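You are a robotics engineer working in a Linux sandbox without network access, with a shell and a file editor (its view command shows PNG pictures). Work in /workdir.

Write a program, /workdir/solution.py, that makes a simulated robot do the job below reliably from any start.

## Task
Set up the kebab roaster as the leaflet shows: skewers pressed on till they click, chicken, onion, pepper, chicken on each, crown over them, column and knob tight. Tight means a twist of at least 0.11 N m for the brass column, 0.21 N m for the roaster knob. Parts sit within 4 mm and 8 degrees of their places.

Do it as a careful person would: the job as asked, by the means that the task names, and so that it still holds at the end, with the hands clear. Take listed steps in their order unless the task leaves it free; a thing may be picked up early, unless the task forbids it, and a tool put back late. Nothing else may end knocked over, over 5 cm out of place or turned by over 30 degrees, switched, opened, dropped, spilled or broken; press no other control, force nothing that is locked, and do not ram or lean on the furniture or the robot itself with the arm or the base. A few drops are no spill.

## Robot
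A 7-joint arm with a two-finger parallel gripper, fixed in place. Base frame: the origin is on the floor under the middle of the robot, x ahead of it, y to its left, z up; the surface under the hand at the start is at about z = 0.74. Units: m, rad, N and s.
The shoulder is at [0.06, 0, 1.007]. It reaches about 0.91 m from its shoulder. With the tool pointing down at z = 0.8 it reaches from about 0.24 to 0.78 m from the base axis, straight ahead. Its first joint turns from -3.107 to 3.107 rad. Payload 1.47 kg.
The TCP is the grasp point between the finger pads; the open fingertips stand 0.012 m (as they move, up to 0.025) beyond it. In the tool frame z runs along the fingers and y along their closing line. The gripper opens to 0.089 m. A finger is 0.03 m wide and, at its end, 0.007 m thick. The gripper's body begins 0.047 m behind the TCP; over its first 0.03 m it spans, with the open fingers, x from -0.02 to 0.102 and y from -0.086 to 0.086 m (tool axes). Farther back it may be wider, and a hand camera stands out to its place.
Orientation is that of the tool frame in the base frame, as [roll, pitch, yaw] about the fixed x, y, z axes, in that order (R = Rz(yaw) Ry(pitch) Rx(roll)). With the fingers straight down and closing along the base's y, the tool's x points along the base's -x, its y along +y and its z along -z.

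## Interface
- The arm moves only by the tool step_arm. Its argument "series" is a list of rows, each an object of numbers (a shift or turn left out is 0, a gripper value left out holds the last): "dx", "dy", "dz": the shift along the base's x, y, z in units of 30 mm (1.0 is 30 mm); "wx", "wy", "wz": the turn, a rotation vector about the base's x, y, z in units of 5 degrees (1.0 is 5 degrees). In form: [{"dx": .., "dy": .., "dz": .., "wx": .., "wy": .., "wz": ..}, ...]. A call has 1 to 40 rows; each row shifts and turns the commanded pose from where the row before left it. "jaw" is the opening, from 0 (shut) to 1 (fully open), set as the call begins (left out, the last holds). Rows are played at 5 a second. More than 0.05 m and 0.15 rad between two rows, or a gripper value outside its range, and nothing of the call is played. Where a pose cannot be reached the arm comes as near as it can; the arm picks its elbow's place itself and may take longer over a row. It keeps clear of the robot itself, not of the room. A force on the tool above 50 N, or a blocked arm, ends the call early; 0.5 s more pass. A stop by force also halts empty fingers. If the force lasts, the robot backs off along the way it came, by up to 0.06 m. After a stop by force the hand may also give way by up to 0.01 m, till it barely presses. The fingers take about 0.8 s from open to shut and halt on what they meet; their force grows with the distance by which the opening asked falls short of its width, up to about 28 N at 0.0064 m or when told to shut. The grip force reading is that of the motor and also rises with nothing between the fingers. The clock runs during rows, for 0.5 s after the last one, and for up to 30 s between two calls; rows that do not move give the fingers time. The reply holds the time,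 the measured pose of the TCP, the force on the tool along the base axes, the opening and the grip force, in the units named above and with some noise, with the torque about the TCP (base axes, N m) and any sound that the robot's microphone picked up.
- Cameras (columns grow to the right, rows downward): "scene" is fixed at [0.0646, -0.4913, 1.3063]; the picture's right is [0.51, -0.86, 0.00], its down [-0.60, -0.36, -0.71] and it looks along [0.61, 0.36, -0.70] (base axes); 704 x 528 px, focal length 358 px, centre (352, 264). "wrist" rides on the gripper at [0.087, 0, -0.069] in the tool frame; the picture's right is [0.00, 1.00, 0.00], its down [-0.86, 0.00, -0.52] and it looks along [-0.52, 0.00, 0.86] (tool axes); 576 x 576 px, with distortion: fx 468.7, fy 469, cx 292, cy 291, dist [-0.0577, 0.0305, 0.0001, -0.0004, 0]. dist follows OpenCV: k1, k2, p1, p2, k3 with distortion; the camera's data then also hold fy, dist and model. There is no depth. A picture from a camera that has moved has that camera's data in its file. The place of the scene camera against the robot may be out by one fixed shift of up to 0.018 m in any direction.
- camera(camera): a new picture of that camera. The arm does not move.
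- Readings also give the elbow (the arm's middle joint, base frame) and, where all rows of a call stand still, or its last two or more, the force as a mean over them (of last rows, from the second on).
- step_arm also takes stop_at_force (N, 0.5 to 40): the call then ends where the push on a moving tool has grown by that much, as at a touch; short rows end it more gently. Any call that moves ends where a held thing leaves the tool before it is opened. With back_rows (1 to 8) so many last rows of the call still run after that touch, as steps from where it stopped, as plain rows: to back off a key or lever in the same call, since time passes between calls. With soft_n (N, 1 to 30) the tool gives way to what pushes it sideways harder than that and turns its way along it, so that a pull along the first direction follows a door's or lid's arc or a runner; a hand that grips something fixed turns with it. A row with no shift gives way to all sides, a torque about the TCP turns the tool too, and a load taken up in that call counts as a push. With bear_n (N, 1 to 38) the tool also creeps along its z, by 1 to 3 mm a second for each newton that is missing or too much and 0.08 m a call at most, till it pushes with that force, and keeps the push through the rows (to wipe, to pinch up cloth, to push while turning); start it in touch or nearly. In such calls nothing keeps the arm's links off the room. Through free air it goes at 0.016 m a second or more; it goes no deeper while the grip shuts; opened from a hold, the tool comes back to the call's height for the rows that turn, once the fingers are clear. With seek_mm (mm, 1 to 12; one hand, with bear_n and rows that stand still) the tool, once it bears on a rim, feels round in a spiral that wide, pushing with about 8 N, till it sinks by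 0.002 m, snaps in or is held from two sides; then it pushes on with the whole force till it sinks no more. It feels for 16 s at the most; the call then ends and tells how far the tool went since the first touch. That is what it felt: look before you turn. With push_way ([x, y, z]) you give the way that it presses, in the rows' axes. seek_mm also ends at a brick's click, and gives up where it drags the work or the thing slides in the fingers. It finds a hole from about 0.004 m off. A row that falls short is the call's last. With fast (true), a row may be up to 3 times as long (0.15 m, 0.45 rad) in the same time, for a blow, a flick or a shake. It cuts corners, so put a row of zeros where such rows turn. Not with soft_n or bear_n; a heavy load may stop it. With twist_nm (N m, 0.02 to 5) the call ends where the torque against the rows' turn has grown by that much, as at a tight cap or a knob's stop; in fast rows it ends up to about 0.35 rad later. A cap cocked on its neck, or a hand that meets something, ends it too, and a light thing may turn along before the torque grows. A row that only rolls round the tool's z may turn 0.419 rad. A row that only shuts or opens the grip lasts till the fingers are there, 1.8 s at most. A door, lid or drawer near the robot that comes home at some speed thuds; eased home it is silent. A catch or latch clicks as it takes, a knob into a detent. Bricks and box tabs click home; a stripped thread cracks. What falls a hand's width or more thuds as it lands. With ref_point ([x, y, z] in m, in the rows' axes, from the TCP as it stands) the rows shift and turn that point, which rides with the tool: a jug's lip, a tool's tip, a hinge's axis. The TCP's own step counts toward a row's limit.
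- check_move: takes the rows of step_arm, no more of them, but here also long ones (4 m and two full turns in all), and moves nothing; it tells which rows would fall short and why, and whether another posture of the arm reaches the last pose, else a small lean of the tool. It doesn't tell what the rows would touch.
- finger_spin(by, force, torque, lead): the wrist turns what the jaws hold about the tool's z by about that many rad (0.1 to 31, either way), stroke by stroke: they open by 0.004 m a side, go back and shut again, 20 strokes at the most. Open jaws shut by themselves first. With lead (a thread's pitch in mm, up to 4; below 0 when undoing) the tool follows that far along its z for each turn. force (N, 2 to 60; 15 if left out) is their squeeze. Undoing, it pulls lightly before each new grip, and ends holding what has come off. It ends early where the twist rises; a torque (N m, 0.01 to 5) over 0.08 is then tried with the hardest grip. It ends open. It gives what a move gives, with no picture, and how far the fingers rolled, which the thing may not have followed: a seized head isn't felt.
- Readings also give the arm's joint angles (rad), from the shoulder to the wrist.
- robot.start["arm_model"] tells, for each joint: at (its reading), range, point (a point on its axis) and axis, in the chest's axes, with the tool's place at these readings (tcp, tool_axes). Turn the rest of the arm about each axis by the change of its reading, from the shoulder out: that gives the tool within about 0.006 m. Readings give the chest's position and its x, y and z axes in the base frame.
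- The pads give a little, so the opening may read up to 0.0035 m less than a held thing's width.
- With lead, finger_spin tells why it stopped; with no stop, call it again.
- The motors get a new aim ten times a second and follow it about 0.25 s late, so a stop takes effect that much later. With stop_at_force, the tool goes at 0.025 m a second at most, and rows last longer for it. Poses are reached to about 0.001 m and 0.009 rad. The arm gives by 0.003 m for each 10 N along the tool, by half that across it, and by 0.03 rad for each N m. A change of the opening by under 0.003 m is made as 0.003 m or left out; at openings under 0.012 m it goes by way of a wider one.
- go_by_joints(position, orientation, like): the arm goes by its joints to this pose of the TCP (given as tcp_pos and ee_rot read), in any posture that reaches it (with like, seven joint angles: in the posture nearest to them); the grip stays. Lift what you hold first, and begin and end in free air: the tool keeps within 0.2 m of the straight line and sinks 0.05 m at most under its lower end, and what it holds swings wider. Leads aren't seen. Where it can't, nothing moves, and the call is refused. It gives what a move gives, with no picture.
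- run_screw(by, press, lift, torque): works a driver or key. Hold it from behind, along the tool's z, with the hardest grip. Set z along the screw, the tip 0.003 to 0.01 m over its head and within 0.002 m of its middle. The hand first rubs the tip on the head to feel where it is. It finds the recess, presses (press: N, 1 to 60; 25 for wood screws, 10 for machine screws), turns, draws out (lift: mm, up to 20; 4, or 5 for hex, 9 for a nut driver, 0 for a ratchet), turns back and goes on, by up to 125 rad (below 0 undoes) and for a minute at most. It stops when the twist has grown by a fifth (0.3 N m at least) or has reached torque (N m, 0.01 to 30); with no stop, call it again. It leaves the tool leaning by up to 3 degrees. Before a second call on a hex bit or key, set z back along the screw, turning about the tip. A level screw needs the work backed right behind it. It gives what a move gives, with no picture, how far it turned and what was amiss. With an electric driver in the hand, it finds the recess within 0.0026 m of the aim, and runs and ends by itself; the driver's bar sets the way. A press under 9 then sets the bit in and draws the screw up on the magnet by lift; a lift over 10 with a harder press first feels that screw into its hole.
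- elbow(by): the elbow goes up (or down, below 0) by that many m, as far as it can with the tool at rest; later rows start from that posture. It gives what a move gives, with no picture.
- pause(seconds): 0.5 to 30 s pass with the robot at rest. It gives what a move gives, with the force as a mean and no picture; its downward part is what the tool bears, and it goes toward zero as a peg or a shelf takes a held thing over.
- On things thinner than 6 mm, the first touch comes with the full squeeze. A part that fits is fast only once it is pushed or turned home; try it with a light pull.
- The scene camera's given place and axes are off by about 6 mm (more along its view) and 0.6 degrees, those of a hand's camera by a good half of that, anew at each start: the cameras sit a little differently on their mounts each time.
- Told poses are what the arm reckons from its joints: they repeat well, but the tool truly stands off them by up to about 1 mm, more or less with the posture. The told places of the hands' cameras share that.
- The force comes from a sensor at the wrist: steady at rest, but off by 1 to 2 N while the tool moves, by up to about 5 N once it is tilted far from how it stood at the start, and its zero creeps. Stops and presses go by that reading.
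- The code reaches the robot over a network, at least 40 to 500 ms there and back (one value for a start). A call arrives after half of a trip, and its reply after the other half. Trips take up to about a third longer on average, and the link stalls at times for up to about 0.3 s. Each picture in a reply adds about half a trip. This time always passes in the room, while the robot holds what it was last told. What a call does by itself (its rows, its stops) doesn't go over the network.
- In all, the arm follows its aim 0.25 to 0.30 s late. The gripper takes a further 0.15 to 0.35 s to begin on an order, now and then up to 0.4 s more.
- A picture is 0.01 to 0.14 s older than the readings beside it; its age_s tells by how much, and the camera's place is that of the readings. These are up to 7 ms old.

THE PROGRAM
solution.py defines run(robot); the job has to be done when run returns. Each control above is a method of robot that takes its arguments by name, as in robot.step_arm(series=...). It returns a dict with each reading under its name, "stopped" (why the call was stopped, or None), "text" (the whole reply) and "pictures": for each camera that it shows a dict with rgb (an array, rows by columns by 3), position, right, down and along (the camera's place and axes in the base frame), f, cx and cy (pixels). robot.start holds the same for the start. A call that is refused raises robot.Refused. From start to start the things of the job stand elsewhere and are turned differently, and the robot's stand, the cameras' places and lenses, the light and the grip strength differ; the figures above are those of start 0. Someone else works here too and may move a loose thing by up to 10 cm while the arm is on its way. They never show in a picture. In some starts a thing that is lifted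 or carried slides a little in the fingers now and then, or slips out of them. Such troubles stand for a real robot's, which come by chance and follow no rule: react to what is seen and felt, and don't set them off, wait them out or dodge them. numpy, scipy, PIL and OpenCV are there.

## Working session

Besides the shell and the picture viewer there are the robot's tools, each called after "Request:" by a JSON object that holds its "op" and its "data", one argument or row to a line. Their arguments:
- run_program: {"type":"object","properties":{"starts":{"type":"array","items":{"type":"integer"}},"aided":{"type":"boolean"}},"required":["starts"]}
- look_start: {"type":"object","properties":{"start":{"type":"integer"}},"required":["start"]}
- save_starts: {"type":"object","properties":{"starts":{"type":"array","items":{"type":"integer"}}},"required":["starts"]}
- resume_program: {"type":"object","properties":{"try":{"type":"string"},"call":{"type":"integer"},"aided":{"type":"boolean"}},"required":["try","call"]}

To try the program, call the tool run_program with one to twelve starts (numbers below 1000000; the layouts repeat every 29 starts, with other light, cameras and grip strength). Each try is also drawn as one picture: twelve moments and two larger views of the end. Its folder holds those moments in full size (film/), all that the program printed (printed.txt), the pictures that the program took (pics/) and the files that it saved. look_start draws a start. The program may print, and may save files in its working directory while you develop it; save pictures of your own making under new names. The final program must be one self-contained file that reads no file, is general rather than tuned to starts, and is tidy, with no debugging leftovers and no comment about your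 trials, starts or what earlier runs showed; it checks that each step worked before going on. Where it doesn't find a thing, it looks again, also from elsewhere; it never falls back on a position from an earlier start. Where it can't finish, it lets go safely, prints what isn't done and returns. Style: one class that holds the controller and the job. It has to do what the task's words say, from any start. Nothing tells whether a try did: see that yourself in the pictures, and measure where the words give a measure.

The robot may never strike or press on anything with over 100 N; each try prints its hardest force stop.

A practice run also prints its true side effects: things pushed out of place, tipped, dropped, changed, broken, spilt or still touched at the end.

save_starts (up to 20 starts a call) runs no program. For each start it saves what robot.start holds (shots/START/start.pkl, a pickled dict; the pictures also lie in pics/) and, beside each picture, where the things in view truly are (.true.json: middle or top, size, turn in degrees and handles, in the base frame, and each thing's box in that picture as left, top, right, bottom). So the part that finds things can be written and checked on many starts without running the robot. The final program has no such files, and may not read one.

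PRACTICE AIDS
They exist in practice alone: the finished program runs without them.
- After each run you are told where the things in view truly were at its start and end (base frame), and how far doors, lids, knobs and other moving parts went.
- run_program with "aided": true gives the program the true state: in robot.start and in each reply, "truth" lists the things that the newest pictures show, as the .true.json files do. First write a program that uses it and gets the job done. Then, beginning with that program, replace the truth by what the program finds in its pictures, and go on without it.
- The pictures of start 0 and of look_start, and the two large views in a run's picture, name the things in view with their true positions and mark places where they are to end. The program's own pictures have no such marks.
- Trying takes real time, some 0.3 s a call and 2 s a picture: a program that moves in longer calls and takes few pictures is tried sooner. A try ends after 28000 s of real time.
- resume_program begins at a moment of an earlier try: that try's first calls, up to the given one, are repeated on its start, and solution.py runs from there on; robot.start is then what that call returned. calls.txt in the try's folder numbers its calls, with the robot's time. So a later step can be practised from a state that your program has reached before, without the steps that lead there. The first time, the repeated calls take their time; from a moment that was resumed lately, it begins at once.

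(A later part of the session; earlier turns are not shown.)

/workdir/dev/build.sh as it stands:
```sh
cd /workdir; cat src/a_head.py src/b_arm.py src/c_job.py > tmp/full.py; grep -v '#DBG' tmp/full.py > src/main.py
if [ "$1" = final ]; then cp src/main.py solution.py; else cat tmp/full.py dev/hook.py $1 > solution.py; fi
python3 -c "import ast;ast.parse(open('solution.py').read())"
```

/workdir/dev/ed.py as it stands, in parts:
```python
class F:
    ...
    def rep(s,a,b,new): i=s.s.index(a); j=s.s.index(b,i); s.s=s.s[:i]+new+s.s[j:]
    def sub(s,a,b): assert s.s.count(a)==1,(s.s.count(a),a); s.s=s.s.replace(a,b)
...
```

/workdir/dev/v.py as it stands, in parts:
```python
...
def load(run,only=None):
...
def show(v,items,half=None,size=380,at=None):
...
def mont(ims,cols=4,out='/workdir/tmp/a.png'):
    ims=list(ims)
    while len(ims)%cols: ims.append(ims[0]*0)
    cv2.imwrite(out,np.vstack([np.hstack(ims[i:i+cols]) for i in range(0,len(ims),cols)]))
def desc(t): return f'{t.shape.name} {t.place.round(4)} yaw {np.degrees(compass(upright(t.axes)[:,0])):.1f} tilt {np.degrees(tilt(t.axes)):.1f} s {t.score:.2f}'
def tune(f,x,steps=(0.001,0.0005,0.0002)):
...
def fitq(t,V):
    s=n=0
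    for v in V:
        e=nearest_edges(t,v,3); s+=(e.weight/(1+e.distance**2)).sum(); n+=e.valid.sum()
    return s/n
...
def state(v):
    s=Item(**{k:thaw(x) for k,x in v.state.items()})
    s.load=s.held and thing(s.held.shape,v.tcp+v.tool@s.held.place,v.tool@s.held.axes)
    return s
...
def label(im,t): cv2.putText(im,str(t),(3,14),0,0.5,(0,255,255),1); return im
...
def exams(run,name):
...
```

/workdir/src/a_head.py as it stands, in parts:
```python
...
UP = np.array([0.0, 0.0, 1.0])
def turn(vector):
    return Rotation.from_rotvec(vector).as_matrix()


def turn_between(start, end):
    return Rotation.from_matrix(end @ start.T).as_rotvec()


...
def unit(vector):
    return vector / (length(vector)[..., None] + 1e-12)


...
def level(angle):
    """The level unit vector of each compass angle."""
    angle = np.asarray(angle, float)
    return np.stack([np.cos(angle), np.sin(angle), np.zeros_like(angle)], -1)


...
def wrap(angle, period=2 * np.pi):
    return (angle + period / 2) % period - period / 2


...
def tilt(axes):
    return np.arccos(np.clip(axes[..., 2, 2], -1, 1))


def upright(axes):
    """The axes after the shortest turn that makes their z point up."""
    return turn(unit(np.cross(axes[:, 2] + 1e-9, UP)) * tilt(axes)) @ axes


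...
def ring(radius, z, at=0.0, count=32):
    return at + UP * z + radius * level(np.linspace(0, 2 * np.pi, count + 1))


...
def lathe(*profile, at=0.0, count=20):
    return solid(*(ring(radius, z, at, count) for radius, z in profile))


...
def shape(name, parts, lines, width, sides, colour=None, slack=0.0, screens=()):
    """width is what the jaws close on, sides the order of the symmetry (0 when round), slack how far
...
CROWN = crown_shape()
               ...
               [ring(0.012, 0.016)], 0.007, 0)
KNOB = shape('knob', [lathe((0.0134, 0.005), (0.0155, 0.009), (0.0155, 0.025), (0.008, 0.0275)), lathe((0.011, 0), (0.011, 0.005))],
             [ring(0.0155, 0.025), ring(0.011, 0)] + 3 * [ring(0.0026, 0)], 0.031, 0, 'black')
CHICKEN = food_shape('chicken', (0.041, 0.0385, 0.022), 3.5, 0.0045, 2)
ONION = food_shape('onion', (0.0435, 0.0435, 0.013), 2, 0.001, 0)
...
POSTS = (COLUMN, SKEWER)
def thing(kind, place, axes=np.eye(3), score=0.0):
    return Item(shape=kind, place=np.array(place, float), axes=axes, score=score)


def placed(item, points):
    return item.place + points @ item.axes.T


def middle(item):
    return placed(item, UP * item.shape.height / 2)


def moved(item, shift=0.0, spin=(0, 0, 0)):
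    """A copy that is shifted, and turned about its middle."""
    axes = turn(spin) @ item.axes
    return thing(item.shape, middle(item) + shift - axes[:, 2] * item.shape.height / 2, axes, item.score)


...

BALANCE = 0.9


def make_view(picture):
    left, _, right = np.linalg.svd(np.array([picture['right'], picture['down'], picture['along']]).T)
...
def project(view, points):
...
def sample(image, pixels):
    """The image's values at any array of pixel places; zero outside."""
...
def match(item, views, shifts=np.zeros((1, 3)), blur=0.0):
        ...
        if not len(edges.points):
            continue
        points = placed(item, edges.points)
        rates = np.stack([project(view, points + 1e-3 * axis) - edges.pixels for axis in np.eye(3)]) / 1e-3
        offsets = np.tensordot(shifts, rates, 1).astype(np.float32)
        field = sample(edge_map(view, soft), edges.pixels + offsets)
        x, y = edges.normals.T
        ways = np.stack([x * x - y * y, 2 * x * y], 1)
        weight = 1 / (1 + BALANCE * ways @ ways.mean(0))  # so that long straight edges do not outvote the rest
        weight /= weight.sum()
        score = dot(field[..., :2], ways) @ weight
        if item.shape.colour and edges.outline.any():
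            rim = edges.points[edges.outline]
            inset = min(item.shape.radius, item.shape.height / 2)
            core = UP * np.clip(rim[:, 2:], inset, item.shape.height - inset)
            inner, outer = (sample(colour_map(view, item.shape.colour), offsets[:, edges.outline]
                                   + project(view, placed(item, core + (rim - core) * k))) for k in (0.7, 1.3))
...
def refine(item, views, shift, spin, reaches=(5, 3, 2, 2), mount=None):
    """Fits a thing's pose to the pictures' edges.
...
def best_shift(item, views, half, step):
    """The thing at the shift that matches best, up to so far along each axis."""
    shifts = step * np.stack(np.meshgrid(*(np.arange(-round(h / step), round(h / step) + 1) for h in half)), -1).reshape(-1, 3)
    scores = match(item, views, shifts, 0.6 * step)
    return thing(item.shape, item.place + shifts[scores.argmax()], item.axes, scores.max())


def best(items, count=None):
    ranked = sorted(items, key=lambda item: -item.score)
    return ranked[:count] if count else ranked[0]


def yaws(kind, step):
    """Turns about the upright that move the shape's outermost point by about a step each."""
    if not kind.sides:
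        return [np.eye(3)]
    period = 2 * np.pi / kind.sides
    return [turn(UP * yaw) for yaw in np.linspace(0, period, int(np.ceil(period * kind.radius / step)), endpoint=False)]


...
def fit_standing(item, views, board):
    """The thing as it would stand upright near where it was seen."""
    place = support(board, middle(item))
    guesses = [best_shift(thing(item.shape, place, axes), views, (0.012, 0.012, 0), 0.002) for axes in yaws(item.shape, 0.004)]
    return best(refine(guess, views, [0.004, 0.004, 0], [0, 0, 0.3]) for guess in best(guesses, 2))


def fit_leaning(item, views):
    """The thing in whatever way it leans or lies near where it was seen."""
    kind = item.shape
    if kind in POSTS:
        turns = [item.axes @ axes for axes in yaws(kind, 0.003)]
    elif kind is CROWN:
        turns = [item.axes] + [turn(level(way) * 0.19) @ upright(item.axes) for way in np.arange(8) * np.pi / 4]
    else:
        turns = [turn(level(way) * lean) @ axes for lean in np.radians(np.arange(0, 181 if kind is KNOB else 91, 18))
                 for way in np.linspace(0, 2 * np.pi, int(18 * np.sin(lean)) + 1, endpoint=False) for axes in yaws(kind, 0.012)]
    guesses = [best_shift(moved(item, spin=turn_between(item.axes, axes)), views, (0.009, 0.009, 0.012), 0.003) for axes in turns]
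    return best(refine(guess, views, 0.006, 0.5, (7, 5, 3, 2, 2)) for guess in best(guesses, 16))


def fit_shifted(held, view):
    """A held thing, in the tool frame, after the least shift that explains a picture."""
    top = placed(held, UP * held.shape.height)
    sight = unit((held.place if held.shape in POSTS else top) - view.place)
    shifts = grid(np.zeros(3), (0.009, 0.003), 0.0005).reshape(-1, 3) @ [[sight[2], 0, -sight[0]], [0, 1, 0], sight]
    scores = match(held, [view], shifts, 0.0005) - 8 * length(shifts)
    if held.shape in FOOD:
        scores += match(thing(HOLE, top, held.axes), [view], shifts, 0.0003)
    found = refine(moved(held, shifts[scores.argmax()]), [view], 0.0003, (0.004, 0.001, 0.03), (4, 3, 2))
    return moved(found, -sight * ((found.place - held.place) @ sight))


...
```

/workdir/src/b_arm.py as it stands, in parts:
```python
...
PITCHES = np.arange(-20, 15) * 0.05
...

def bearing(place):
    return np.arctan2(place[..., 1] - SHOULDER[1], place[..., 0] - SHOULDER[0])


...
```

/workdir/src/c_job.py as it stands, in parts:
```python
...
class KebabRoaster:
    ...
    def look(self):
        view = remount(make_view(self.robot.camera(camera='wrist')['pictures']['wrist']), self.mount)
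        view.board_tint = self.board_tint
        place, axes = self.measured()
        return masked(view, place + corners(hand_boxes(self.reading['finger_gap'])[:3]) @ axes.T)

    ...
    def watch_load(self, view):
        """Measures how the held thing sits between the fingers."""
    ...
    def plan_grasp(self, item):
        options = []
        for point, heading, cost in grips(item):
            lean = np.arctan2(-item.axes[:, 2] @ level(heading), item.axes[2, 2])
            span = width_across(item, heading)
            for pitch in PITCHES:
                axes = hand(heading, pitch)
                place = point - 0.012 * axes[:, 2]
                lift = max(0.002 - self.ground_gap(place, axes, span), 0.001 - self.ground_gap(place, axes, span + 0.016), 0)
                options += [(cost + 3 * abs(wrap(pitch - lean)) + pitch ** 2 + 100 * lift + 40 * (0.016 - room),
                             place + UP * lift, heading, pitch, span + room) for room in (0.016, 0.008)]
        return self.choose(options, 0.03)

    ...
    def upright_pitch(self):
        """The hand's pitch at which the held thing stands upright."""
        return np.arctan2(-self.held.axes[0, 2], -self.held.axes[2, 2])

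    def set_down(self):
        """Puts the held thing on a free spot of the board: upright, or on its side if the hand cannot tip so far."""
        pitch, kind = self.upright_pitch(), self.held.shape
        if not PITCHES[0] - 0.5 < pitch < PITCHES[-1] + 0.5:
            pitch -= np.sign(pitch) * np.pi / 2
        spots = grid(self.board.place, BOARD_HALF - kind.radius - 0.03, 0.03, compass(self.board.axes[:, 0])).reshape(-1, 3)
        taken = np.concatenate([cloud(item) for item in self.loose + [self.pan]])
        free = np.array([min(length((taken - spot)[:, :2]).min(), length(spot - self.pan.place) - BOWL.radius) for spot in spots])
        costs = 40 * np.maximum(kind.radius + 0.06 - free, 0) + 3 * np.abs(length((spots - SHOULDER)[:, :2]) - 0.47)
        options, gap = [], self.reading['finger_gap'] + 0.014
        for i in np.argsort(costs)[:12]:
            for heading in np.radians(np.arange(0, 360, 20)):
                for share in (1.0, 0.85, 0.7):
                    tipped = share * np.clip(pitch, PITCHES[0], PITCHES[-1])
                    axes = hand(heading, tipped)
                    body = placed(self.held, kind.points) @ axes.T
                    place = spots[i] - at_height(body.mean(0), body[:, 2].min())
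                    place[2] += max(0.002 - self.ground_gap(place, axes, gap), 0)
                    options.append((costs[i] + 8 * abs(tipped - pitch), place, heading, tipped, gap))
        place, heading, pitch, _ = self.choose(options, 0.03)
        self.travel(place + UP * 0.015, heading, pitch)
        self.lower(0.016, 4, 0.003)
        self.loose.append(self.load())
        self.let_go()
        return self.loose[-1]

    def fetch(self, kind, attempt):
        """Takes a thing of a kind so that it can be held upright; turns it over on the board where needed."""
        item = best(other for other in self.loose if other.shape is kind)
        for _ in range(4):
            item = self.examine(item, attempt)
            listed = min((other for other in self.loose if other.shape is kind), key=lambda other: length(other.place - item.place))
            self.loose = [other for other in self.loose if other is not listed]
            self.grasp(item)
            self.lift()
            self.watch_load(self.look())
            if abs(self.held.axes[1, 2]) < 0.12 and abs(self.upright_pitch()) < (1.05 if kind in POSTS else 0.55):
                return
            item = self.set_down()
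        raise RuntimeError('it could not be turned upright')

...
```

```bash
cd /workdir && cat dev/log.py dev/v.py dev/ed.py
```

```text
import sys,re,glob
# usage: log.py run [first last] ; prints compact log. mode -s: only non-call lines and unusual calls
a=[x for x in sys.argv[1:] if x[0]!='-']; f=glob.glob(f'/workdir/runs/{a[0]}*/printed.txt')[0]; lo,hi=(int(a[1]),int(a[2])) if len(a)>1 else (0,1e9); n=0
for l in open(f):
    l=l.rstrip()
    if l.startswith('....'): continue
    m=re.match(r'#(\d+) (\S*)',l)
    if m: n=int(m[1])
    if not lo<=n<=hi: continue
    if m:
        odd=re.search('stopped|heard|REFUSED|out of reach',l)
        if '-s' in sys.argv and not odd: continue
        if '-a' not in sys.argv and not odd and re.match('travel|look|settle|tidy',m[2]): continue
        l=l.replace(m[2],'<'.join(m[2].split('<')[:2]),1)
        if '-q' not in sys.argv: l=re.sub(r'\|q\[.*?\]','',l)
        if 'mF' in l: l=re.sub(r'\|F\[.*?\]','',l)
        l=re.sub(r' +series=\d+| t[\d.]+(?=\|)','',l)
    l=re.sub(r'stopped in row (\d+): the force on the tool changed.*got',r'STOP@\1',l); print(re.sub(r'(?<![\d])0\.','.',l).replace('  ',' '))
import sys,glob,json,pickle,time,re,numpy as np,cv2
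sys.path.insert(0,'/workdir/src'); import main as M; from main import *
np.set_printoptions(precision=4,suppress=True,linewidth=200)
M0=np.array([-0.0003,0.0036,0.0059,-0.0024,0.0056,0.0016])
def fmask(v):
    v.valid[350:,:120]=0; v.valid[350:,455:]=0
    v.board_tint=np.array([-0.2,0.11]); return v
def old(name,run='004_start0',mount=M0):
    return fmask(remount(make_view(pickle.load(open(f'/workdir/runs/{run}/{name}.pkl','rb'))),mount))
def raw(run):
    out=[]
    for f in sorted(glob.glob(f'/workdir/runs/{run}*/pics/*_wrist.png'))[1:]:
        d=json.load(open(f[:-3]+'json')); d['rgb']=cv2.imread(f)[:,:,::-1]; out.append(d)
    return out
def load(run,only=None):
    P=sorted(glob.glob(f'/workdir/runs/{run}*/pics/*_wrist.png'),key=lambda f:int(f.split('/')[-1].split('_')[0])); K=sorted(glob.glob(f'/workdir/runs/{run}*/v*.pkl'),key=lambda f:int(f.split('/v')[-1][:-4])); out=[]
    P=P[len(P)-len(K):]
    for p,k in zip(P,K):
        if only is not None and int(k.split('/v')[-1][:-4]) not in only: continue
        d=pickle.load(open(k,'rb')); A=d['told_axes']
        v=make_view(dict(rgb=cv2.imread(p)[:,:,::-1],right=A[:,0],down=A[:,1],along=A[:,2],position=d['told_place'],f=d['focal'][0],fy=d['focal'][1],cx=d['centre'][0],cy=d['centre'][1],dist=d['dist']))
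        if 'valid' in d: d['valid']=np.unpackbits(d['valid']).reshape(576,576).astype(np.float32)
        else: fmask(v)
        vars(v).update(d); out.append(remount(v,d['mount']))
    return out
def show(v,items,half=None,size=380,at=None):
    if half is None: c=np.array([287.5,287.5]); h=288
    else: at=middle(items[0]) if at is None else at; c=project(v,at); h=half/pixel_size(v,at)
    t=np.linspace(h,-h,size).astype(np.float32); X,Y=np.meshgrid(np.float32(c[0])+t,np.float32(c[1])+t)
    im=cv2.remap(v.rgb*(0.6+0.4*v.valid[...,None]),X,Y,cv2.INTER_CUBIC).clip(0,255).astype(np.uint8)[:,:,::-1].copy()
    for it,col in zip(items,[(0,0,255),(0,255,0),(255,0,255),(0,255,255)]*9):
        for q in (c+h-edges_of(it,v,max(2,6*2*h/size)).pixels)/(2*h)*(size-1):
            if 0<q.min() and q.max()<size-2: x,y=int(q[0]),int(q[1]); im[y:y+2,x:x+2]=col
    return im
def mont(ims,cols=4,out='/workdir/tmp/a.png'):
    ims=list(ims)
    while len(ims)%cols: ims.append(ims[0]*0)
    cv2.imwrite(out,np.vstack([np.hstack(ims[i:i+cols]) for i in range(0,len(ims),cols)]))
def desc(t): return f'{t.shape.name} {t.place.round(4)} yaw {np.degrees(compass(upright(t.axes)[:,0])):.1f} tilt {np.degrees(tilt(t.axes)):.1f} s {t.score:.2f}'
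def tune(f,x,steps=(0.001,0.0005,0.0002)):
    x=np.array(x,float); b=f(x)
    for s in steps:
        for it in range(6):
            imp=False
            for i in range(len(x)):
                for d in (s,-s):
                    while True:
                        y=x.copy(); y[i]+=d; c=f(y)
                        if c>b+1e-4: x,b,imp=y,c,True
                        else: break
            if not imp: break
    return x,b
def fitq(t,V):
    s=n=0
    for v in V:
        e=nearest_edges(t,v,3); s+=(e.weight/(1+e.distance**2)).sum(); n+=e.valid.sum()
    return s/n
NAMES={'roaster pan':'pan','chicken chunk':'chicken','onion round':'onion','green pepper chunk':'pepper'}
def truth(n):
    T=json.load(open(f'/workdir/shots/{n%29}/pics/000_scene.true.json'))['things']
    for t in T: t['name']=NAMES.get(t['name'],'crown' if 'crown' in t['name'] else 'skewer' if 'skewer' in t['name'] else t['name'])
    return T
def err(it,T):
    L=[t for t in T if t['name']==it.shape.name]
    if not L: return ''
    t=min(L,key=lambda t:length(middle(it)-t['centre'])); return f" | err {(1000*(middle(it)-t['centre'])).round(1)} yaw {t['yaw']} tilt {t['tilt']}"
KINDS={k.name:k for k in (PAN,BOARD,COLUMN,SKEWER,KNOB,CROWN,CHICKEN,ONION,PEPPER)}
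def thaw(x):
    if isinstance(x,list): return [thaw(y) for y in x]
    if isinstance(x,tuple) and x and isinstance(x[0],str) and x[0]=='T': return thing(KINDS[x[1]],*x[2:])
    return x
def state(v):
    s=Item(**{k:thaw(x) for k,x in v.state.items()})
    s.load=s.held and thing(s.held.shape,v.tcp+v.tool@s.held.place,v.tool@s.held.axes)
    return s
def tv(v): return Item(**{**vars(v),'place':(v.place-v.tcp)@v.tool,'axes':v.tool.T@v.axes,'valid':np.ones_like(v.valid),'maps':{}})
def label(im,t): cv2.putText(im,str(t),(3,14),0,0.5,(0,255,255),1); return im
def cam_in_tool(run):
    V=load(run,range(4,21)); P=np.median([(v.told_place-v.tcp)@v.tool for v in V],0); A=Rotation.from_matrix([v.tool.T@v.told_axes for v in V]).mean().as_matrix(); return P,A
def tv2(v,c): return remount(Item(**{**vars(v),'told_place':c[0],'told_axes':c[1],'valid':np.ones_like(v.valid),'maps':{}}),v.mount)
def exams(run,name):
    out=[]; last=[]
    for l in open(glob.glob(f'/workdir/runs/{run}*/printed.txt')[0]):
        m=re.match(r'#(\d+) look<look_from<examine',l)
        if m: last.append(int(m[1]))
        m=re.match(r' +examine moved \d+ (\w+) \[(.*?)\]',l)
        if m:
            if m[1]==name or name is None: out.append((last,np.array(m[2].split(),float),KINDS[m[1]]))
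            last=[]
    return out
class F:
    def __init__(s,p): s.p='/workdir/src/'+p; s.s=open(s.p).read()
    def rep(s,a,b,new): i=s.s.index(a); j=s.s.index(b,i); s.s=s.s[:i]+new+s.s[j:]
    def sub(s,a,b): assert s.s.count(a)==1,(s.s.count(a),a); s.s=s.s.replace(a,b)
    def __enter__(s): return s
    def __exit__(s,e,*a):
        if not e: open(s.p,'w').write(s.s)
```

```bash
cd /workdir/dev && cat > t.py <<'E'
from v import *
run='014_start124'
ims=[]
for calls,p,k in exams(run,'knob'):
    V=load(run,calls)
    for v in V: ims.append(label(show(v,[],0.035,260,at=p+UP*0.012),f'{v.n}'))
mont(ims,6)
E
python3 t.py
```

```text
(no output)
```

View /workdir/tmp/a.png

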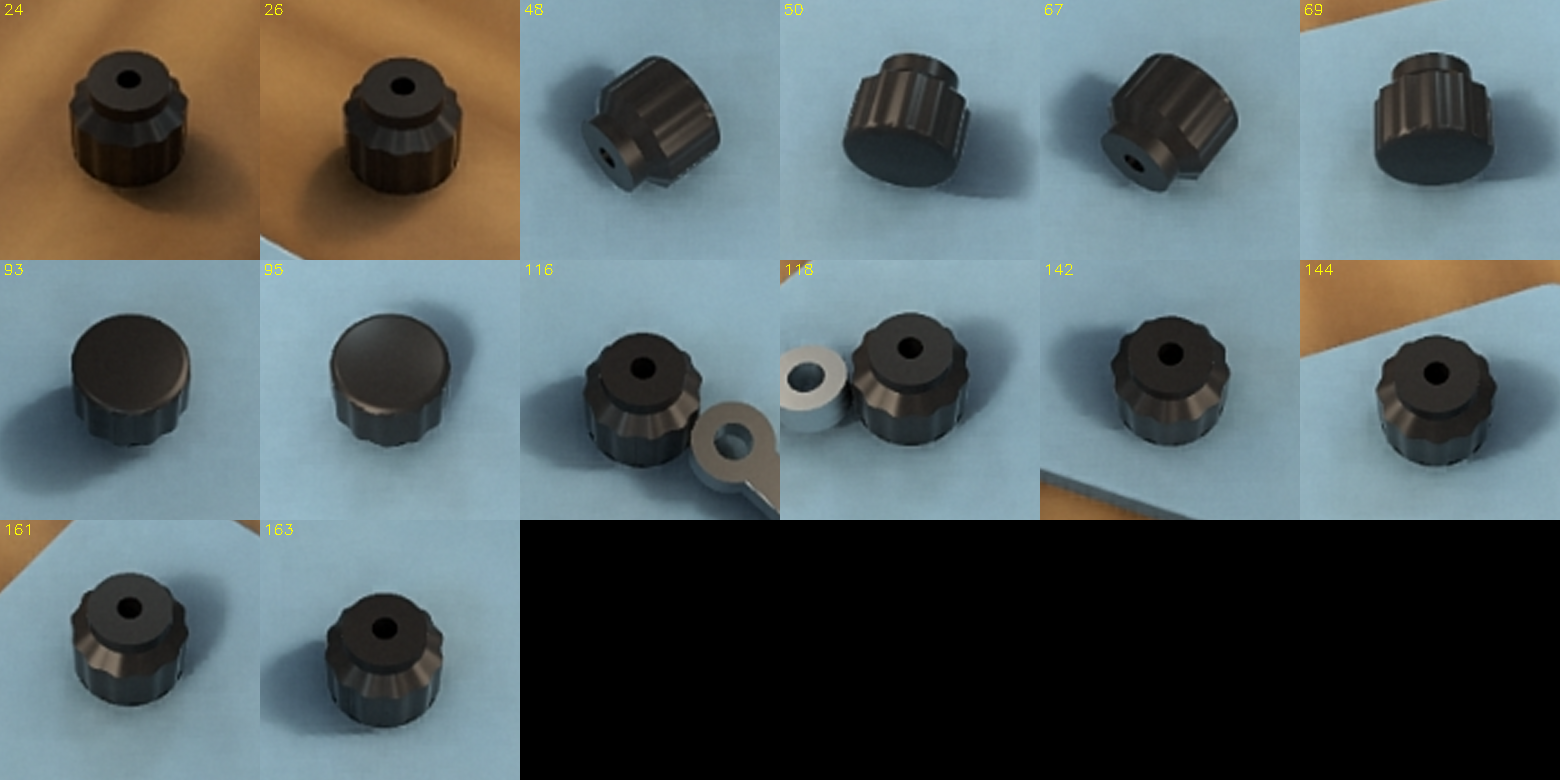

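```bash
cd /workdir
cd dev && cat > t.py <<'E'
from v import *
ims=[]; E=[]
for run in sorted(glob.glob('/workdir/runs/01[14]*')):
    run=run.split('/')[-1]
    for calls,p,k in exams(run,'knob'):
        V=load(run,calls); E.append((run,calls,p))
        if run!='014_start124': ims.append(label(show(V[0],[],0.035,190,at=p+UP*0.012),f'{len(E)-1} {run[9:]} {V[0].n}'))
mont(ims,8); pickle.dump(E,open('/workdir/tmp/knobs.pkl','wb'))
for i,e in enumerate(E): print(i,e)
E
python3 t.py
```

```text
0 ('011_start106', [478, 480], array([ 0.6165, -0.2924,  0.754 ]))
1 ('011_start108', [398, 400], array([0.6334, 0.3102, 0.754 ]))
2 ('011_start87', [512, 514], array([ 0.6301, -0.4148,  0.754 ]))
3 ('011_start91', [436, 438], array([0.5108, 0.3806, 0.754 ]))
4 ('011_start92', [645, 647], array([ 0.547, -0.314,  0.754]))
5 ('011_start95', [414, 416], array([0.7262, 0.3827, 0.739 ]))
6 ('011_start95', [427, 429], array([0.7273, 0.3825, 0.739 ]))
7 ('011_start95', [460, 462], array([0.1527, 0.4759, 0.754 ]))
8 ('011_start95', [514, 516], array([0.3525, 0.5437, 0.754 ]))
9 ('011_start95', [527, 529], array([0.6178, 0.5813, 0.739 ]))
10 ('011_start95', [538, 540], array([0.5789, 0.565 , 0.739 ]))
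11 ('011_start95', [551, 554], array([0.4715, 0.6871, 0.739 ]))
12 ('014_start119', [24, 26], array([0.7569, 0.3378, 0.739 ]))
13 ('014_start119', [43, 45], array([0.5404, 0.0752, 0.754 ]))
14 ('014_start119', [57, 59], array([0.541 , 0.0762, 0.754 ]))
15 ('014_start119', [76, 78], array([0.5454, 0.0554, 0.754 ]))
16 ('014_start119', [93, 95], array([0.5405, 0.0681, 0.754 ]))
17 ('014_start124', [24, 26], array([0.724 , 0.3838, 0.739 ]))
18 ('014_start124', [48, 50], array([0.5919, 0.2714, 0.754 ]))
19 ('014_start124', [67, 69], array([0.5135, 0.1053, 0.754 ]))
20 ('014_start124', [93, 95], array([0.6224, 0.2881, 0.754 ]))
21 ('014_start124', [116, 118], array([0.5623, 0.1659, 0.754 ]))
22 ('014_start124', [142, 144], array([0.5259, 0.0854, 0.754 ]))
23 ('014_start124', [161, 163], array([0.5162, 0.1021, 0.754 ]))
24 ('014_start131', [24, 26], array([0.721, 0.008, 0.739]))
25 ('014_start131', [45, 47], array([0.2246, 0.4428, 0.754 ]))
```

View /workdir/tmp/a.png

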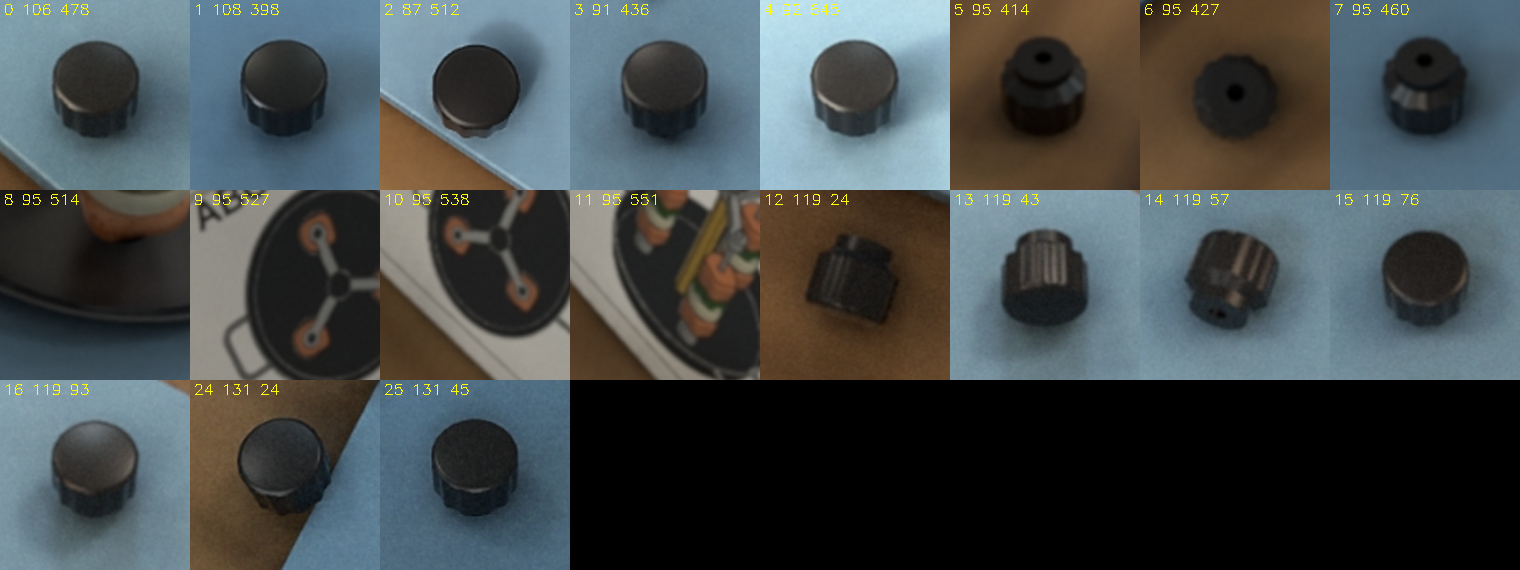

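```bash
cd /workdir/dev && cat > t.py <<'E'
from v import *
E=pickle.load(open('/workdir/tmp/knobs.pkl','rb'))
UPR=[0,1,2,3,4,15,16,20,25]; DOWN=[5,6,7,17,21,22,23]; SIDE=[12,13,14,18,19]
def mk(x):
    rf,hf,rc,hc,R,ht,rd,hd,rh=x
    return shape('knob', [lathe((rc, hf), (R, hc), (R, ht), (rd, hd)), lathe((rf, 0), (rf, hf))],[ring(R, ht), ring(rf, 0)] + 3 * [ring(rh, 0)], 0.031, 0, None)
x=np.array([.0105,.005,.0105,.011,.0155,.025,.008,.0275,.0028])
D=[]
for i in [1,4,20,7,17,21,22,23,13,18,19]:
    run,calls,p=E[i]; V=load(run,calls); K=mk(x)
    if i in UPR: A=[np.eye(3)]; z=.0137
    elif i in DOWN: A=[turn([np.pi,0,0])]; z=.0137
    else: A=[turn(level(w)*np.pi/2) for w in np.arange(0,6.28,.2)]; z=.0155
    g=best(best_shift(moved(thing(K,p+UP*(z-.0137)),spin=turn_between(np.eye(3),a)),V,(.014,.014,0),.002) for a in A)
    D.append([i,V,refine(g,V,[.004,.004,.0005],[.02,.02,.3])])
for rnd in range(2):
    f=lambda y:(lambda K:np.mean([fitq(thing(K,t.place,t.axes),V) for i,V,t in D]))(mk(y))
    x,b=tune(f,x,(0.001,0.0003)); print(x,b)
    K=mk(x)
    for d in D: d[2]=refine(thing(K,d[2].place,d[2].axes),d[1],[.004,.004,.002],[.02,.02,.3])
for i,V,t in D: print(i,desc(t),middle(t))
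mont([label(show(v,[t],0.028,300),i) for i,V,t in D[1:] for v in V[:1]],5)
E
time python3 t.py
```

```text
[0.0111 0.0047 0.0086 0.0084 0.0152 0.026  0.008  0.0275 0.0031] 0.6930288714752311
[0.0111 0.0047 0.0109 0.009  0.0155 0.0257 0.008  0.0275 0.0031] 0.7329242055274622
1 knob [0.6338 0.3105 0.7539] yaw -5.3 tilt 1.0 s 0.77 [0.6337 0.3103 0.7676]
4 knob [ 0.5471 -0.314   0.7536] yaw 1.6 tilt 0.2 s 0.77 [ 0.5471 -0.3141  0.7674]
20 knob [0.6227 0.2877 0.7541] yaw 7.1 tilt 1.2 s 0.76 [0.6226 0.288  0.7678]
7 knob [0.1489 0.4775 0.7813] yaw -43.1 tilt 179.6 s 0.73 [0.149  0.4776 0.7675]
17 knob [0.7272 0.3834 0.7673] yaw 22.2 tilt 179.6 s 0.74 [0.7272 0.3833 0.7536]
21 knob [0.5622 0.1624 0.7816] yaw 23.5 tilt 179.8 s 0.67 [0.5622 0.1623 0.7678]
22 knob [0.5231 0.087  0.7814] yaw -95.2 tilt 179.6 s 0.70 [0.5232 0.087  0.7676]
23 knob [0.5161 0.0986 0.7816] yaw -152.3 tilt 179.7 s 0.71 [0.5161 0.0986 0.7678]
13 knob [0.5382 0.0605 0.7694] yaw -0.9 tilt 89.9 s 0.65 [0.5404 0.074  0.7694]
18 knob [0.6    0.2586 0.7691] yaw 4.1 tilt 90.1 s 0.69 [0.5931 0.2705 0.7691]
19 knob [0.5205 0.0918 0.7693] yaw 3.8 tilt 89.8 s 0.73 [0.5136 0.1037 0.7693]
real	0m7.807s
user	0m7.368s
sys	0m0.519s
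```

View /workdir/tmp/a.png

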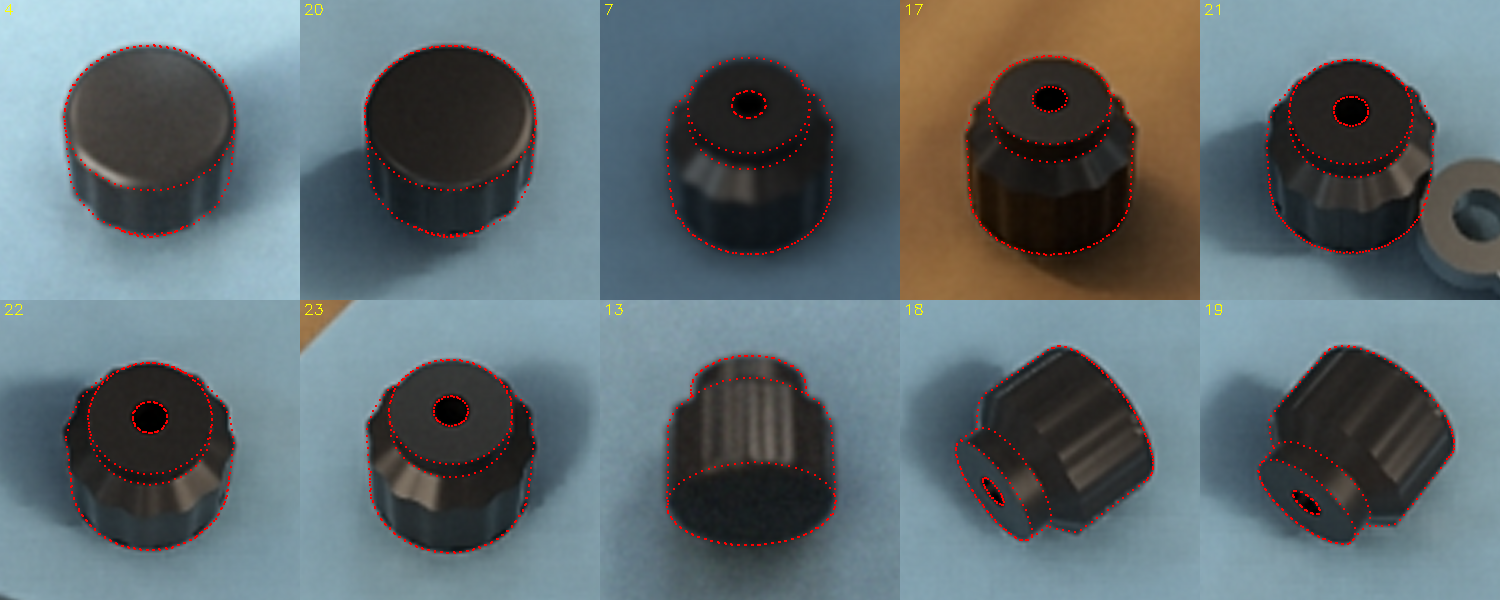

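```bash
cd /workdir/dev && cat > e.py <<'E'
from ed import F
with F('a_head.py') as f:
    f.rep("KNOB = shape(","CHICKEN = ","""KNOB = shape('knob', [lathe((0.011, 0.0048), (0.0155, 0.009), (0.0155, 0.0257), (0.008, 0.0275)), lathe((0.011, 0), (0.011, 0.0048))],
             [ring(0.0155, 0.0257), ring(0.011, 0)] + 3 * [ring(0.003, 0)], 0.031, 0, 'black')
""")
E
python3 e.py; sh build.sh; cat > t.py <<'E'
from v import *
E=pickle.load(open('/workdir/tmp/knobs.pkl','rb'))
UPR=[0,1,2,3,4,15,16,20,25]; DOWN=[5,6,7,17,21,22,23]; SIDE=[12,13,14,18,19]
for i in UPR+DOWN+SIDE+[24,8,9,10,11]:
    run,calls,p=E[i]; V=load(run,calls); s=state(V[0]); item=thing(KNOB,p)
    out=[]
    for lean in np.radians(np.arange(0,181,18)):
        G=[best_shift(moved(item,spin=level(way)*lean),V,(.009,.009,.012),.003) for way in np.linspace(0, 2 * np.pi, int(18 * np.sin(lean)) + 1, endpoint=False)]
        g=best(G); r=best(refine(g, V, 0.006, 0.5, (7, 5, 3, 2, 2)) for g in best(G,2))
        out.append(f'{g.score*100:.0f}>{np.degrees(tilt(r.axes)):.0f}:{r.score*100:.0f}')
    print(i,f'{fit_standing(item,V,s.board).score:.2f}',' '.join(out))
E
time python3 t.py
```

```text
0 0.60 62>0:66 60>0:66 62>32:62 60>51:57 58>56:57 56>87:49 55>107:56 53>122:52 54>146:48 51>167:48 47>177:48
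1 0.67 60>1:67 59>1:67 62>33:63 59>64:56 58>66:55 55>86:50 55>106:55 53>122:51 54>150:47 49>172:47 46>177:47
2 0.80 78>1:80 74>1:81 69>3:80 66>52:64 64>83:58 63>95:60 61>107:58 56>106:58 55>142:51 55>168:54 56>176:54
3 0.66 62>2:67 61>2:66 64>35:63 63>34:63 58>61:57 57>92:50 54>105:53 56>123:53 55>163:48 51>178:48 48>178:47
4 0.67 62>0:67 60>0:67 61>33:62 60>35:62 59>60:59 56>84:51 55>105:53 54>122:53 53>165:49 51>169:49 49>177:49
15 0.65 63>1:63 62>1:64 63>30:62 59>56:57 58>65:53 55>88:52 53>117:52 53>127:51 53>151:49 52>176:48 48>178:48
16 0.64 61>0:64 60>0:64 63>33:63 60>33:63 58>75:52 54>87:49 52>105:55 54>122:49 54>150:46 51>174:47 48>178:47
20 0.66 60>2:67 59>1:66 61>33:61 61>54:59 58>57:59 56>83:48 55>106:55 53>120:53 54>149:48 49>178:48 46>178:48
25 0.61 55>0:61 57>0:61 60>34:59 57>35:60 55>56:55 56>88:45 53>105:54 52>121:49 51>157:46 48>178:46 46>178:46
5 0.39 56>7:56 57>7:56 57>30:52 56>46:56 60>77:58 58>78:58 53>88:52 54>123:54 51>178:62 52>180:62 57>180:62
6 0.59 71>2:71 70>2:71 71>2:71 66>57:59 65>72:63 65>86:64 59>86:63 59>129:52 56>160:54 60>179:64 61>179:64
7 0.48 58>1:58 60>1:58 63>63:54 63>44:60 60>63:57 58>88:55 56>106:47 57>122:49 56>180:63 56>180:63 55>180:63
17 0.33 46>5:48 47>6:48 49>20:47 51>46:48 48>77:49 48>84:46 47>121:44 47>123:47 43>135:41 44>180:56 44>180:56
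21 0.47 52>1:58 54>0:58 57>35:59 54>35:59 53>62:52 52>85:51 52>109:52 49>123:47 48>164:46 48>180:59 52>180:59
22 0.53 61>0:70 62>1:70 63>41:60 63>40:60 60>62:54 57>82:51 56>110:53 53>116:52 52>160:50 52>180:66 55>180:67
23 0.51 54>1:60 57>1:60 58>36:60 56>54:57 56>81:52 54>85:48 52>119:51 50>122:52 51>155:47 49>180:63 52>180:63
12 0.56 62>7:61 65>12:61 64>23:56 61>39:57 61>98:69 60>91:68 61>98:69 53>98:69 50>153:47 50>172:50 52>163:45
13 0.48 56>8:51 56>30:56 57>33:54 58>32:55 58>69:59 60>90:66 53>90:66 52>124:50 50>147:50 51>173:48 50>176:47
14 0.49 54>12:55 57>14:56 56>30:58 58>30:58 57>90:67 55>90:67 51>90:67 49>120:50 49>143:49 49>177:48 50>177:48
18 0.48 51>7:48 53>19:50 55>29:54 53>50:53 55>90:68 57>90:68 49>90:68 49>90:68 46>160:44 48>167:45 48>176:45
19 0.48 53>10:50 53>22:53 55>36:54 55>35:56 56>90:70 57>90:70 50>90:70 50>123:51 47>147:51 49>168:48 48>175:48
24 0.60 65>16:70 65>18:70 62>17:69 59>47:58 58>56:55 58>89:56 55>100:54 50>104:54 50>153:48 51>165:48 50>173:49
8 0.21 27>11:22 30>21:23 29>35:21 29>62:26 33>69:30 32>72:30 29>108:29 26>122:22 23>137:21 24>167:19 23>163:18
9 0.26 33>22:25 33>19:29 33>35:27 31>71:32 32>88:28 34>93:28 31>92:29 31>111:27 29>146:26 28>172:27 30>172:25
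10 0.29 35>13:26 38>9:32 38>37:32 36>53:33 34>66:31 35>85:32 32>99:27 33>134:30 33>151:26 31>162:24 28>154:26
11 0.21 36>25:32 33>32:33 31>33:32 32>51:30 28>70:29 30>90:30 27>99:28 28>117:25 25>130:25 22>160:21 21>167:21
real	0m36.409s
user	0m35.533s
sys	0m0.164s
```

```bash
cd /workdir; python3 dev/log.py 014_start119 -s | grep -v stock | cut -c1-200; python3 dev/log.py 014_start131 -s | grep -v stock | cut -c1-200; grep -n "KNOB = " -A1 src/a_head.py
```

```text
  mount [ .0005 -.0002 -.0098 -.0045 .002  .0037] pan [.4154 .376 .754 ] yaw -45 tilt .0 s .41
  pan [-.0947 -.0365] [.0019] .48
  examine moved 8 knob [.7569 .3378 .739 ] yaw -2 tilt .0 s .56 | knob [.7476 .3264 .7532] yaw 0 tilt 87.5 s .66
  choose 5.99 [ .754 .334 .769 3.999 -.3  .047]
  again [ .0821 -.2439] .48
  held [-14.6  .  12.6] [75.2 -.1] .00 | [-15.4 -.1 11.9] [75.2 -.4] .36
  choose .09 [ .54  .072 .785 4.538 -.258 .046]
  examine moved 2 knob [.5404 .0752 .754 ] yaw 2 tilt .0 s .49 | knob [.5383 .0608 .7696] yaw 2 tilt 90.9 s .63
  choose 4.25 [ .541 .078 .784 1.417 -.35  .047]
  again [ .0256 -1.3495] .57
  held [12.6 -.1 20.4] [-70.8  .2] .00 | [12.3 -. 20. ] [-70.8 -.5] .38
  choose .05 [ .537 .078 .784 1.745 -.336 .045]
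  examine moved 3 knob [.541 .0762 .754 ] yaw 8 tilt .0 s .50 | knob [.5417 .0615 .7691] yaw -3 tilt 90.5 s .65
  choose 4.27 [ .539 .08  .784 1.734 -.4  .047]
  again [ .0475 -.9334] .58
  held [11.9 . 20.8] [-67.6 -.1] .00 | [11.7 -.2 20.6] [-67.6  .3] .42
  choose 3.93 [.54 .06 .783 1.745 .7  .045]
  examine moved 17 knob [.5454 .0554 .754 ] yaw 0 tilt .0 s .65 | knob [.5447 .0559 .7539] yaw -4 tilt 2.9 s .64
  choose .0 [.545 .055 .785 4.371 .  .047]
  again [-.3899 .5056] .52
  held [-.4 -. 31.2] [. .1] .00 | [-.7 -.1 30.9] [-. .] .33
FETCHED [-.7 -.1 30.9] [-. .] .33
  choose .05 [.539 .069 .785 4.538 .  .046]
#89 rise<lower stop_at_force=4|[.5401,.069,.7852]|F[.0,.4,.7]|T[-.04,-.01,.01]|gap.0315|gf28.5|STOP@6
  examine moved 1 knob [.5405 .0681 .754 ] yaw 1 tilt .0 s .64 | knob [.5408 .0681 .7539] yaw 1 tilt .8 s .64
real 252 cpu 63
  mount [-.0023 -.001  .0055 .0021 .0006 .0042] pan [.4268 .3313 .754 ] yaw 134 tilt .0 s .41
  pan [-.1059 .1214] [.] .48
  examine moved 4 knob [.721 .008 .739] yaw -0 tilt .0 s .60 | knob [.7179 .0124 .7447] yaw -1 tilt 19.1 s .70
  choose .84 [.723 .004 .781 2.173 .3  .047]
  again [ 1.9105 -1.575 ] .47
  held [ 2.4 -.1 37.1] [2. .3] .00 | [ 3.3 .1 38.1] [2. .3] .41
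FETCHED [ 3.3 .1 38.1] [2. .3] .41
  choose .02 [ .221 .443 .792 3.491 -.034 .046]
#41 rise<lower stop_at_force=4|[.2206,.4422,.7945]|F[-.5,.0,.2]|T[-.03,-.08,.0]|gap.0316|gf27.6|STOP@6
  examine moved 2 knob [.2246 .4428 .754 ] yaw -1 tilt .0 s .58 | knob [.2237 .4433 .7551] yaw 15 tilt 4.0 s .61
real 144 cpu 34
152:KNOB = shape('knob', [lathe((0.011, 0.0048), (0.0155, 0.009), (0.0155, 0.0257), (0.008, 0.0275)), lathe((0.011, 0), (0.011, 0.0048))],
153-             [ring(0.0155, 0.0257), ring(0.011, 0)] + 3 * [ring(0.003, 0)], 0.031, 0, 'black')
```

```bash
cd /workdir/dev && cat > e.py <<'E'
from ed import F
with F('a_head.py') as f:
    f.rep("def fit_leaning","def fit_shifted",'''def bore_shade(knob, views):
    """How much darker the knob's bore is than the face round it, in the views that would show it."""
    shades = [0.0]
    for view in views:
        if unit(view.place - knob.place) @ knob.axes[:, 2] < -0.4:
            bore, face = (sample(view.rgb, project(view, placed(knob, ring(radius, 0)))).mean() for radius in (0.0012, 0.007))
            shades.append((face - bore) / (face + 1))
    return max(shades)


def fit_leaning(item, views):
    """The thing in whatever way it leans or lies near where it was seen."""
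    kind = item.shape
    if kind in POSTS:
        groups = [[item.axes @ axes] for axes in yaws(kind, 0.003)]
    elif kind is CROWN:
        groups = [[item.axes]] + [[turn(level(way) * 0.19) @ upright(item.axes)] for way in np.arange(8) * np.pi / 4]
    else:
        groups = [[turn(level(way) * lean) @ axes for axes in yaws(kind, 0.012)
                   for way in np.linspace(0, 2 * np.pi, int(18 * np.sin(lean)) + 1, endpoint=False)]
                  for lean in np.radians(np.arange(0, 181 if kind is KNOB else 91, 18))]
    found = []
    for group in groups:
        guesses = [best_shift(moved(item, spin=turn_between(item.axes, axes)), views, (0.009, 0.009, 0.012), 0.003) for axes in group]
        found += [refine(guess, views, 0.006, 0.5, (7, 5, 3, 2, 2)) for guess in best(guesses, 3)]
    if kind is KNOB:
        for knob in found:
            knob.score += 0.25 * bore_shade(knob, views)
    return best(found)


''')
    f.sub("""

BALANCE = 0.9
""","")
    f.sub("BALANCE * ways","0.9 * ways")
with F('b_arm.py') as f:
    f.sub("def bearing(place):",'''def beyond_pitches(pitch):
    """By how much a pitch is more than the hand can take near the board."""
    return abs(pitch - np.clip(pitch, PITCHES[0], PITCHES[-1]))


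def bearing(place):''')
with F('c_job.py') as f:
    f.sub("""                options += [(cost + 3 * abs(wrap(pitch - lean)) + pitch ** 2 + 100 * lift + 40 * (0.016 - room),
                             place + UP * lift, heading, pitch, span + room) for room in (0.016, 0.008)]""",
"""                righting = wrap(pitch - lean)
                effort = cost + 3 * abs(righting) + 6 * min(beyond_pitches(righting), 1) + pitch ** 2 + 100 * lift
                options += [(effort + 40 * (0.016 - room), place + UP * lift, heading, pitch, span + room) for room in (0.016, 0.008)]""")
    f.sub("if not PITCHES[0] - 0.5 < pitch < PITCHES[-1] + 0.5:","if beyond_pitches(pitch) > 0.55:")
    f.sub("""            self.watch_load(self.look())
            if abs(self.held.axes[1, 2]) < 0.12 and abs(self.upright_pitch()) < (1.05 if kind in POSTS else 0.55):
                return
""","""            if abs(self.held.axes[1, 2]) < 0.12 and abs(self.upright_pitch()) < (1.05 if kind in POSTS else 0.55):
                return self.watch_load(self.look())
""")
E
python3 e.py; sh build.sh; cat > t.py <<'E'
from v import *
E=pickle.load(open('/workdir/tmp/knobs.pkl','rb'))
UPR=[0,1,2,3,4,15,16,20,25]; DOWN=[5,6,7,17,21,22,23]; SIDE=[12,13,14,18,19]
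for i in UPR+DOWN+SIDE+[24,8,9,10,11]:
    run,calls,p=E[i]; V=load(run,calls); s=state(V[0]); item=thing(KNOB,p)
    r=fit_leaning(item,V)
    print(i,f'{fit_standing(item,V,s.board).score:.2f}',desc(r),round(bore_shade(r,V),2))
E
time python3 t.py
```

```text
0 0.60 knob [ 0.6164 -0.2924  0.7525] yaw -0.3 tilt 0.2 s 0.66 0.0
1 0.67 knob [0.6338 0.3105 0.7539] yaw -3.4 tilt 0.8 s 0.67 0.0
2 0.80 knob [ 0.6305 -0.4153  0.7531] yaw 5.2 tilt 1.9 s 0.81 0.0
3 0.66 knob [0.5109 0.3812 0.7534] yaw -5.7 tilt 2.0 s 0.67 0.0
4 0.67 knob [ 0.5471 -0.3141  0.7536] yaw -2.9 tilt 0.1 s 0.67 0.0
15 0.65 knob [0.5452 0.0553 0.7533] yaw 3.3 tilt 0.6 s 0.64 0.0
16 0.64 knob [0.5405 0.0683 0.7533] yaw 0.3 tilt 0.2 s 0.64 0.0
20 0.66 knob [0.6228 0.2876 0.7541] yaw 4.7 tilt 1.6 s 0.67 0.0
25 0.61 knob [0.2248 0.4428 0.7542] yaw -3.2 tilt 0.1 s 0.61 0.0
5 0.39 knob [0.7291 0.382  0.7674] yaw -78.6 tilt 179.6 s 0.86 0.93
6 0.59 knob [0.7287 0.3824 0.7685] yaw -157.4 tilt 179.2 s 0.88 0.95
7 0.48 knob [0.149  0.4776 0.7813] yaw 168.2 tilt 179.8 s 0.87 0.94
17 0.33 knob [0.7271 0.3833 0.7674] yaw -28.3 tilt 179.5 s 0.80 0.97
21 0.47 knob [0.5623 0.1624 0.7816] yaw 24.6 tilt 179.8 s 0.83 0.93
22 0.53 knob [0.5231 0.087  0.7814] yaw -94.9 tilt 179.7 s 0.91 0.96
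23 0.51 knob [0.5161 0.0986 0.7816] yaw -152.6 tilt 179.8 s 0.86 0.93
12 0.56 knob [0.7474 0.3257 0.7579] yaw -17.4 tilt 98.1 s 0.69 0.0
13 0.48 knob [0.5382 0.0604 0.7694] yaw 16.2 tilt 89.9 s 0.66 0.0
14 0.49 knob [0.5418 0.0612 0.7691] yaw -1.3 tilt 90.0 s 0.80 0.5
18 0.48 knob [0.6    0.2586 0.7692] yaw 16.6 tilt 90.2 s 0.68 0.0
19 0.48 knob [0.5205 0.0918 0.7694] yaw 7.7 tilt 89.7 s 0.70 0.0
24 0.60 knob [0.7182 0.0124 0.7437] yaw 2.1 tilt 17.9 s 0.70 0.0
8 0.21 knob [0.3405 0.5425 0.7688] yaw -10.0 tilt 69.4 s 0.30 0.0
9 0.26 knob [0.6167 0.5902 0.7639] yaw -67.2 tilt 150.6 s 0.38 0.55
10 0.29 knob [0.5802 0.5514 0.7707] yaw -18.4 tilt 135.9 s 0.45 0.52
11 0.21 knob [0.459 0.701 0.769] yaw 9.3 tilt 85.5 s 0.34 0.0
real	0m39.625s
user	0m39.249s
sys	0m0.216s
```

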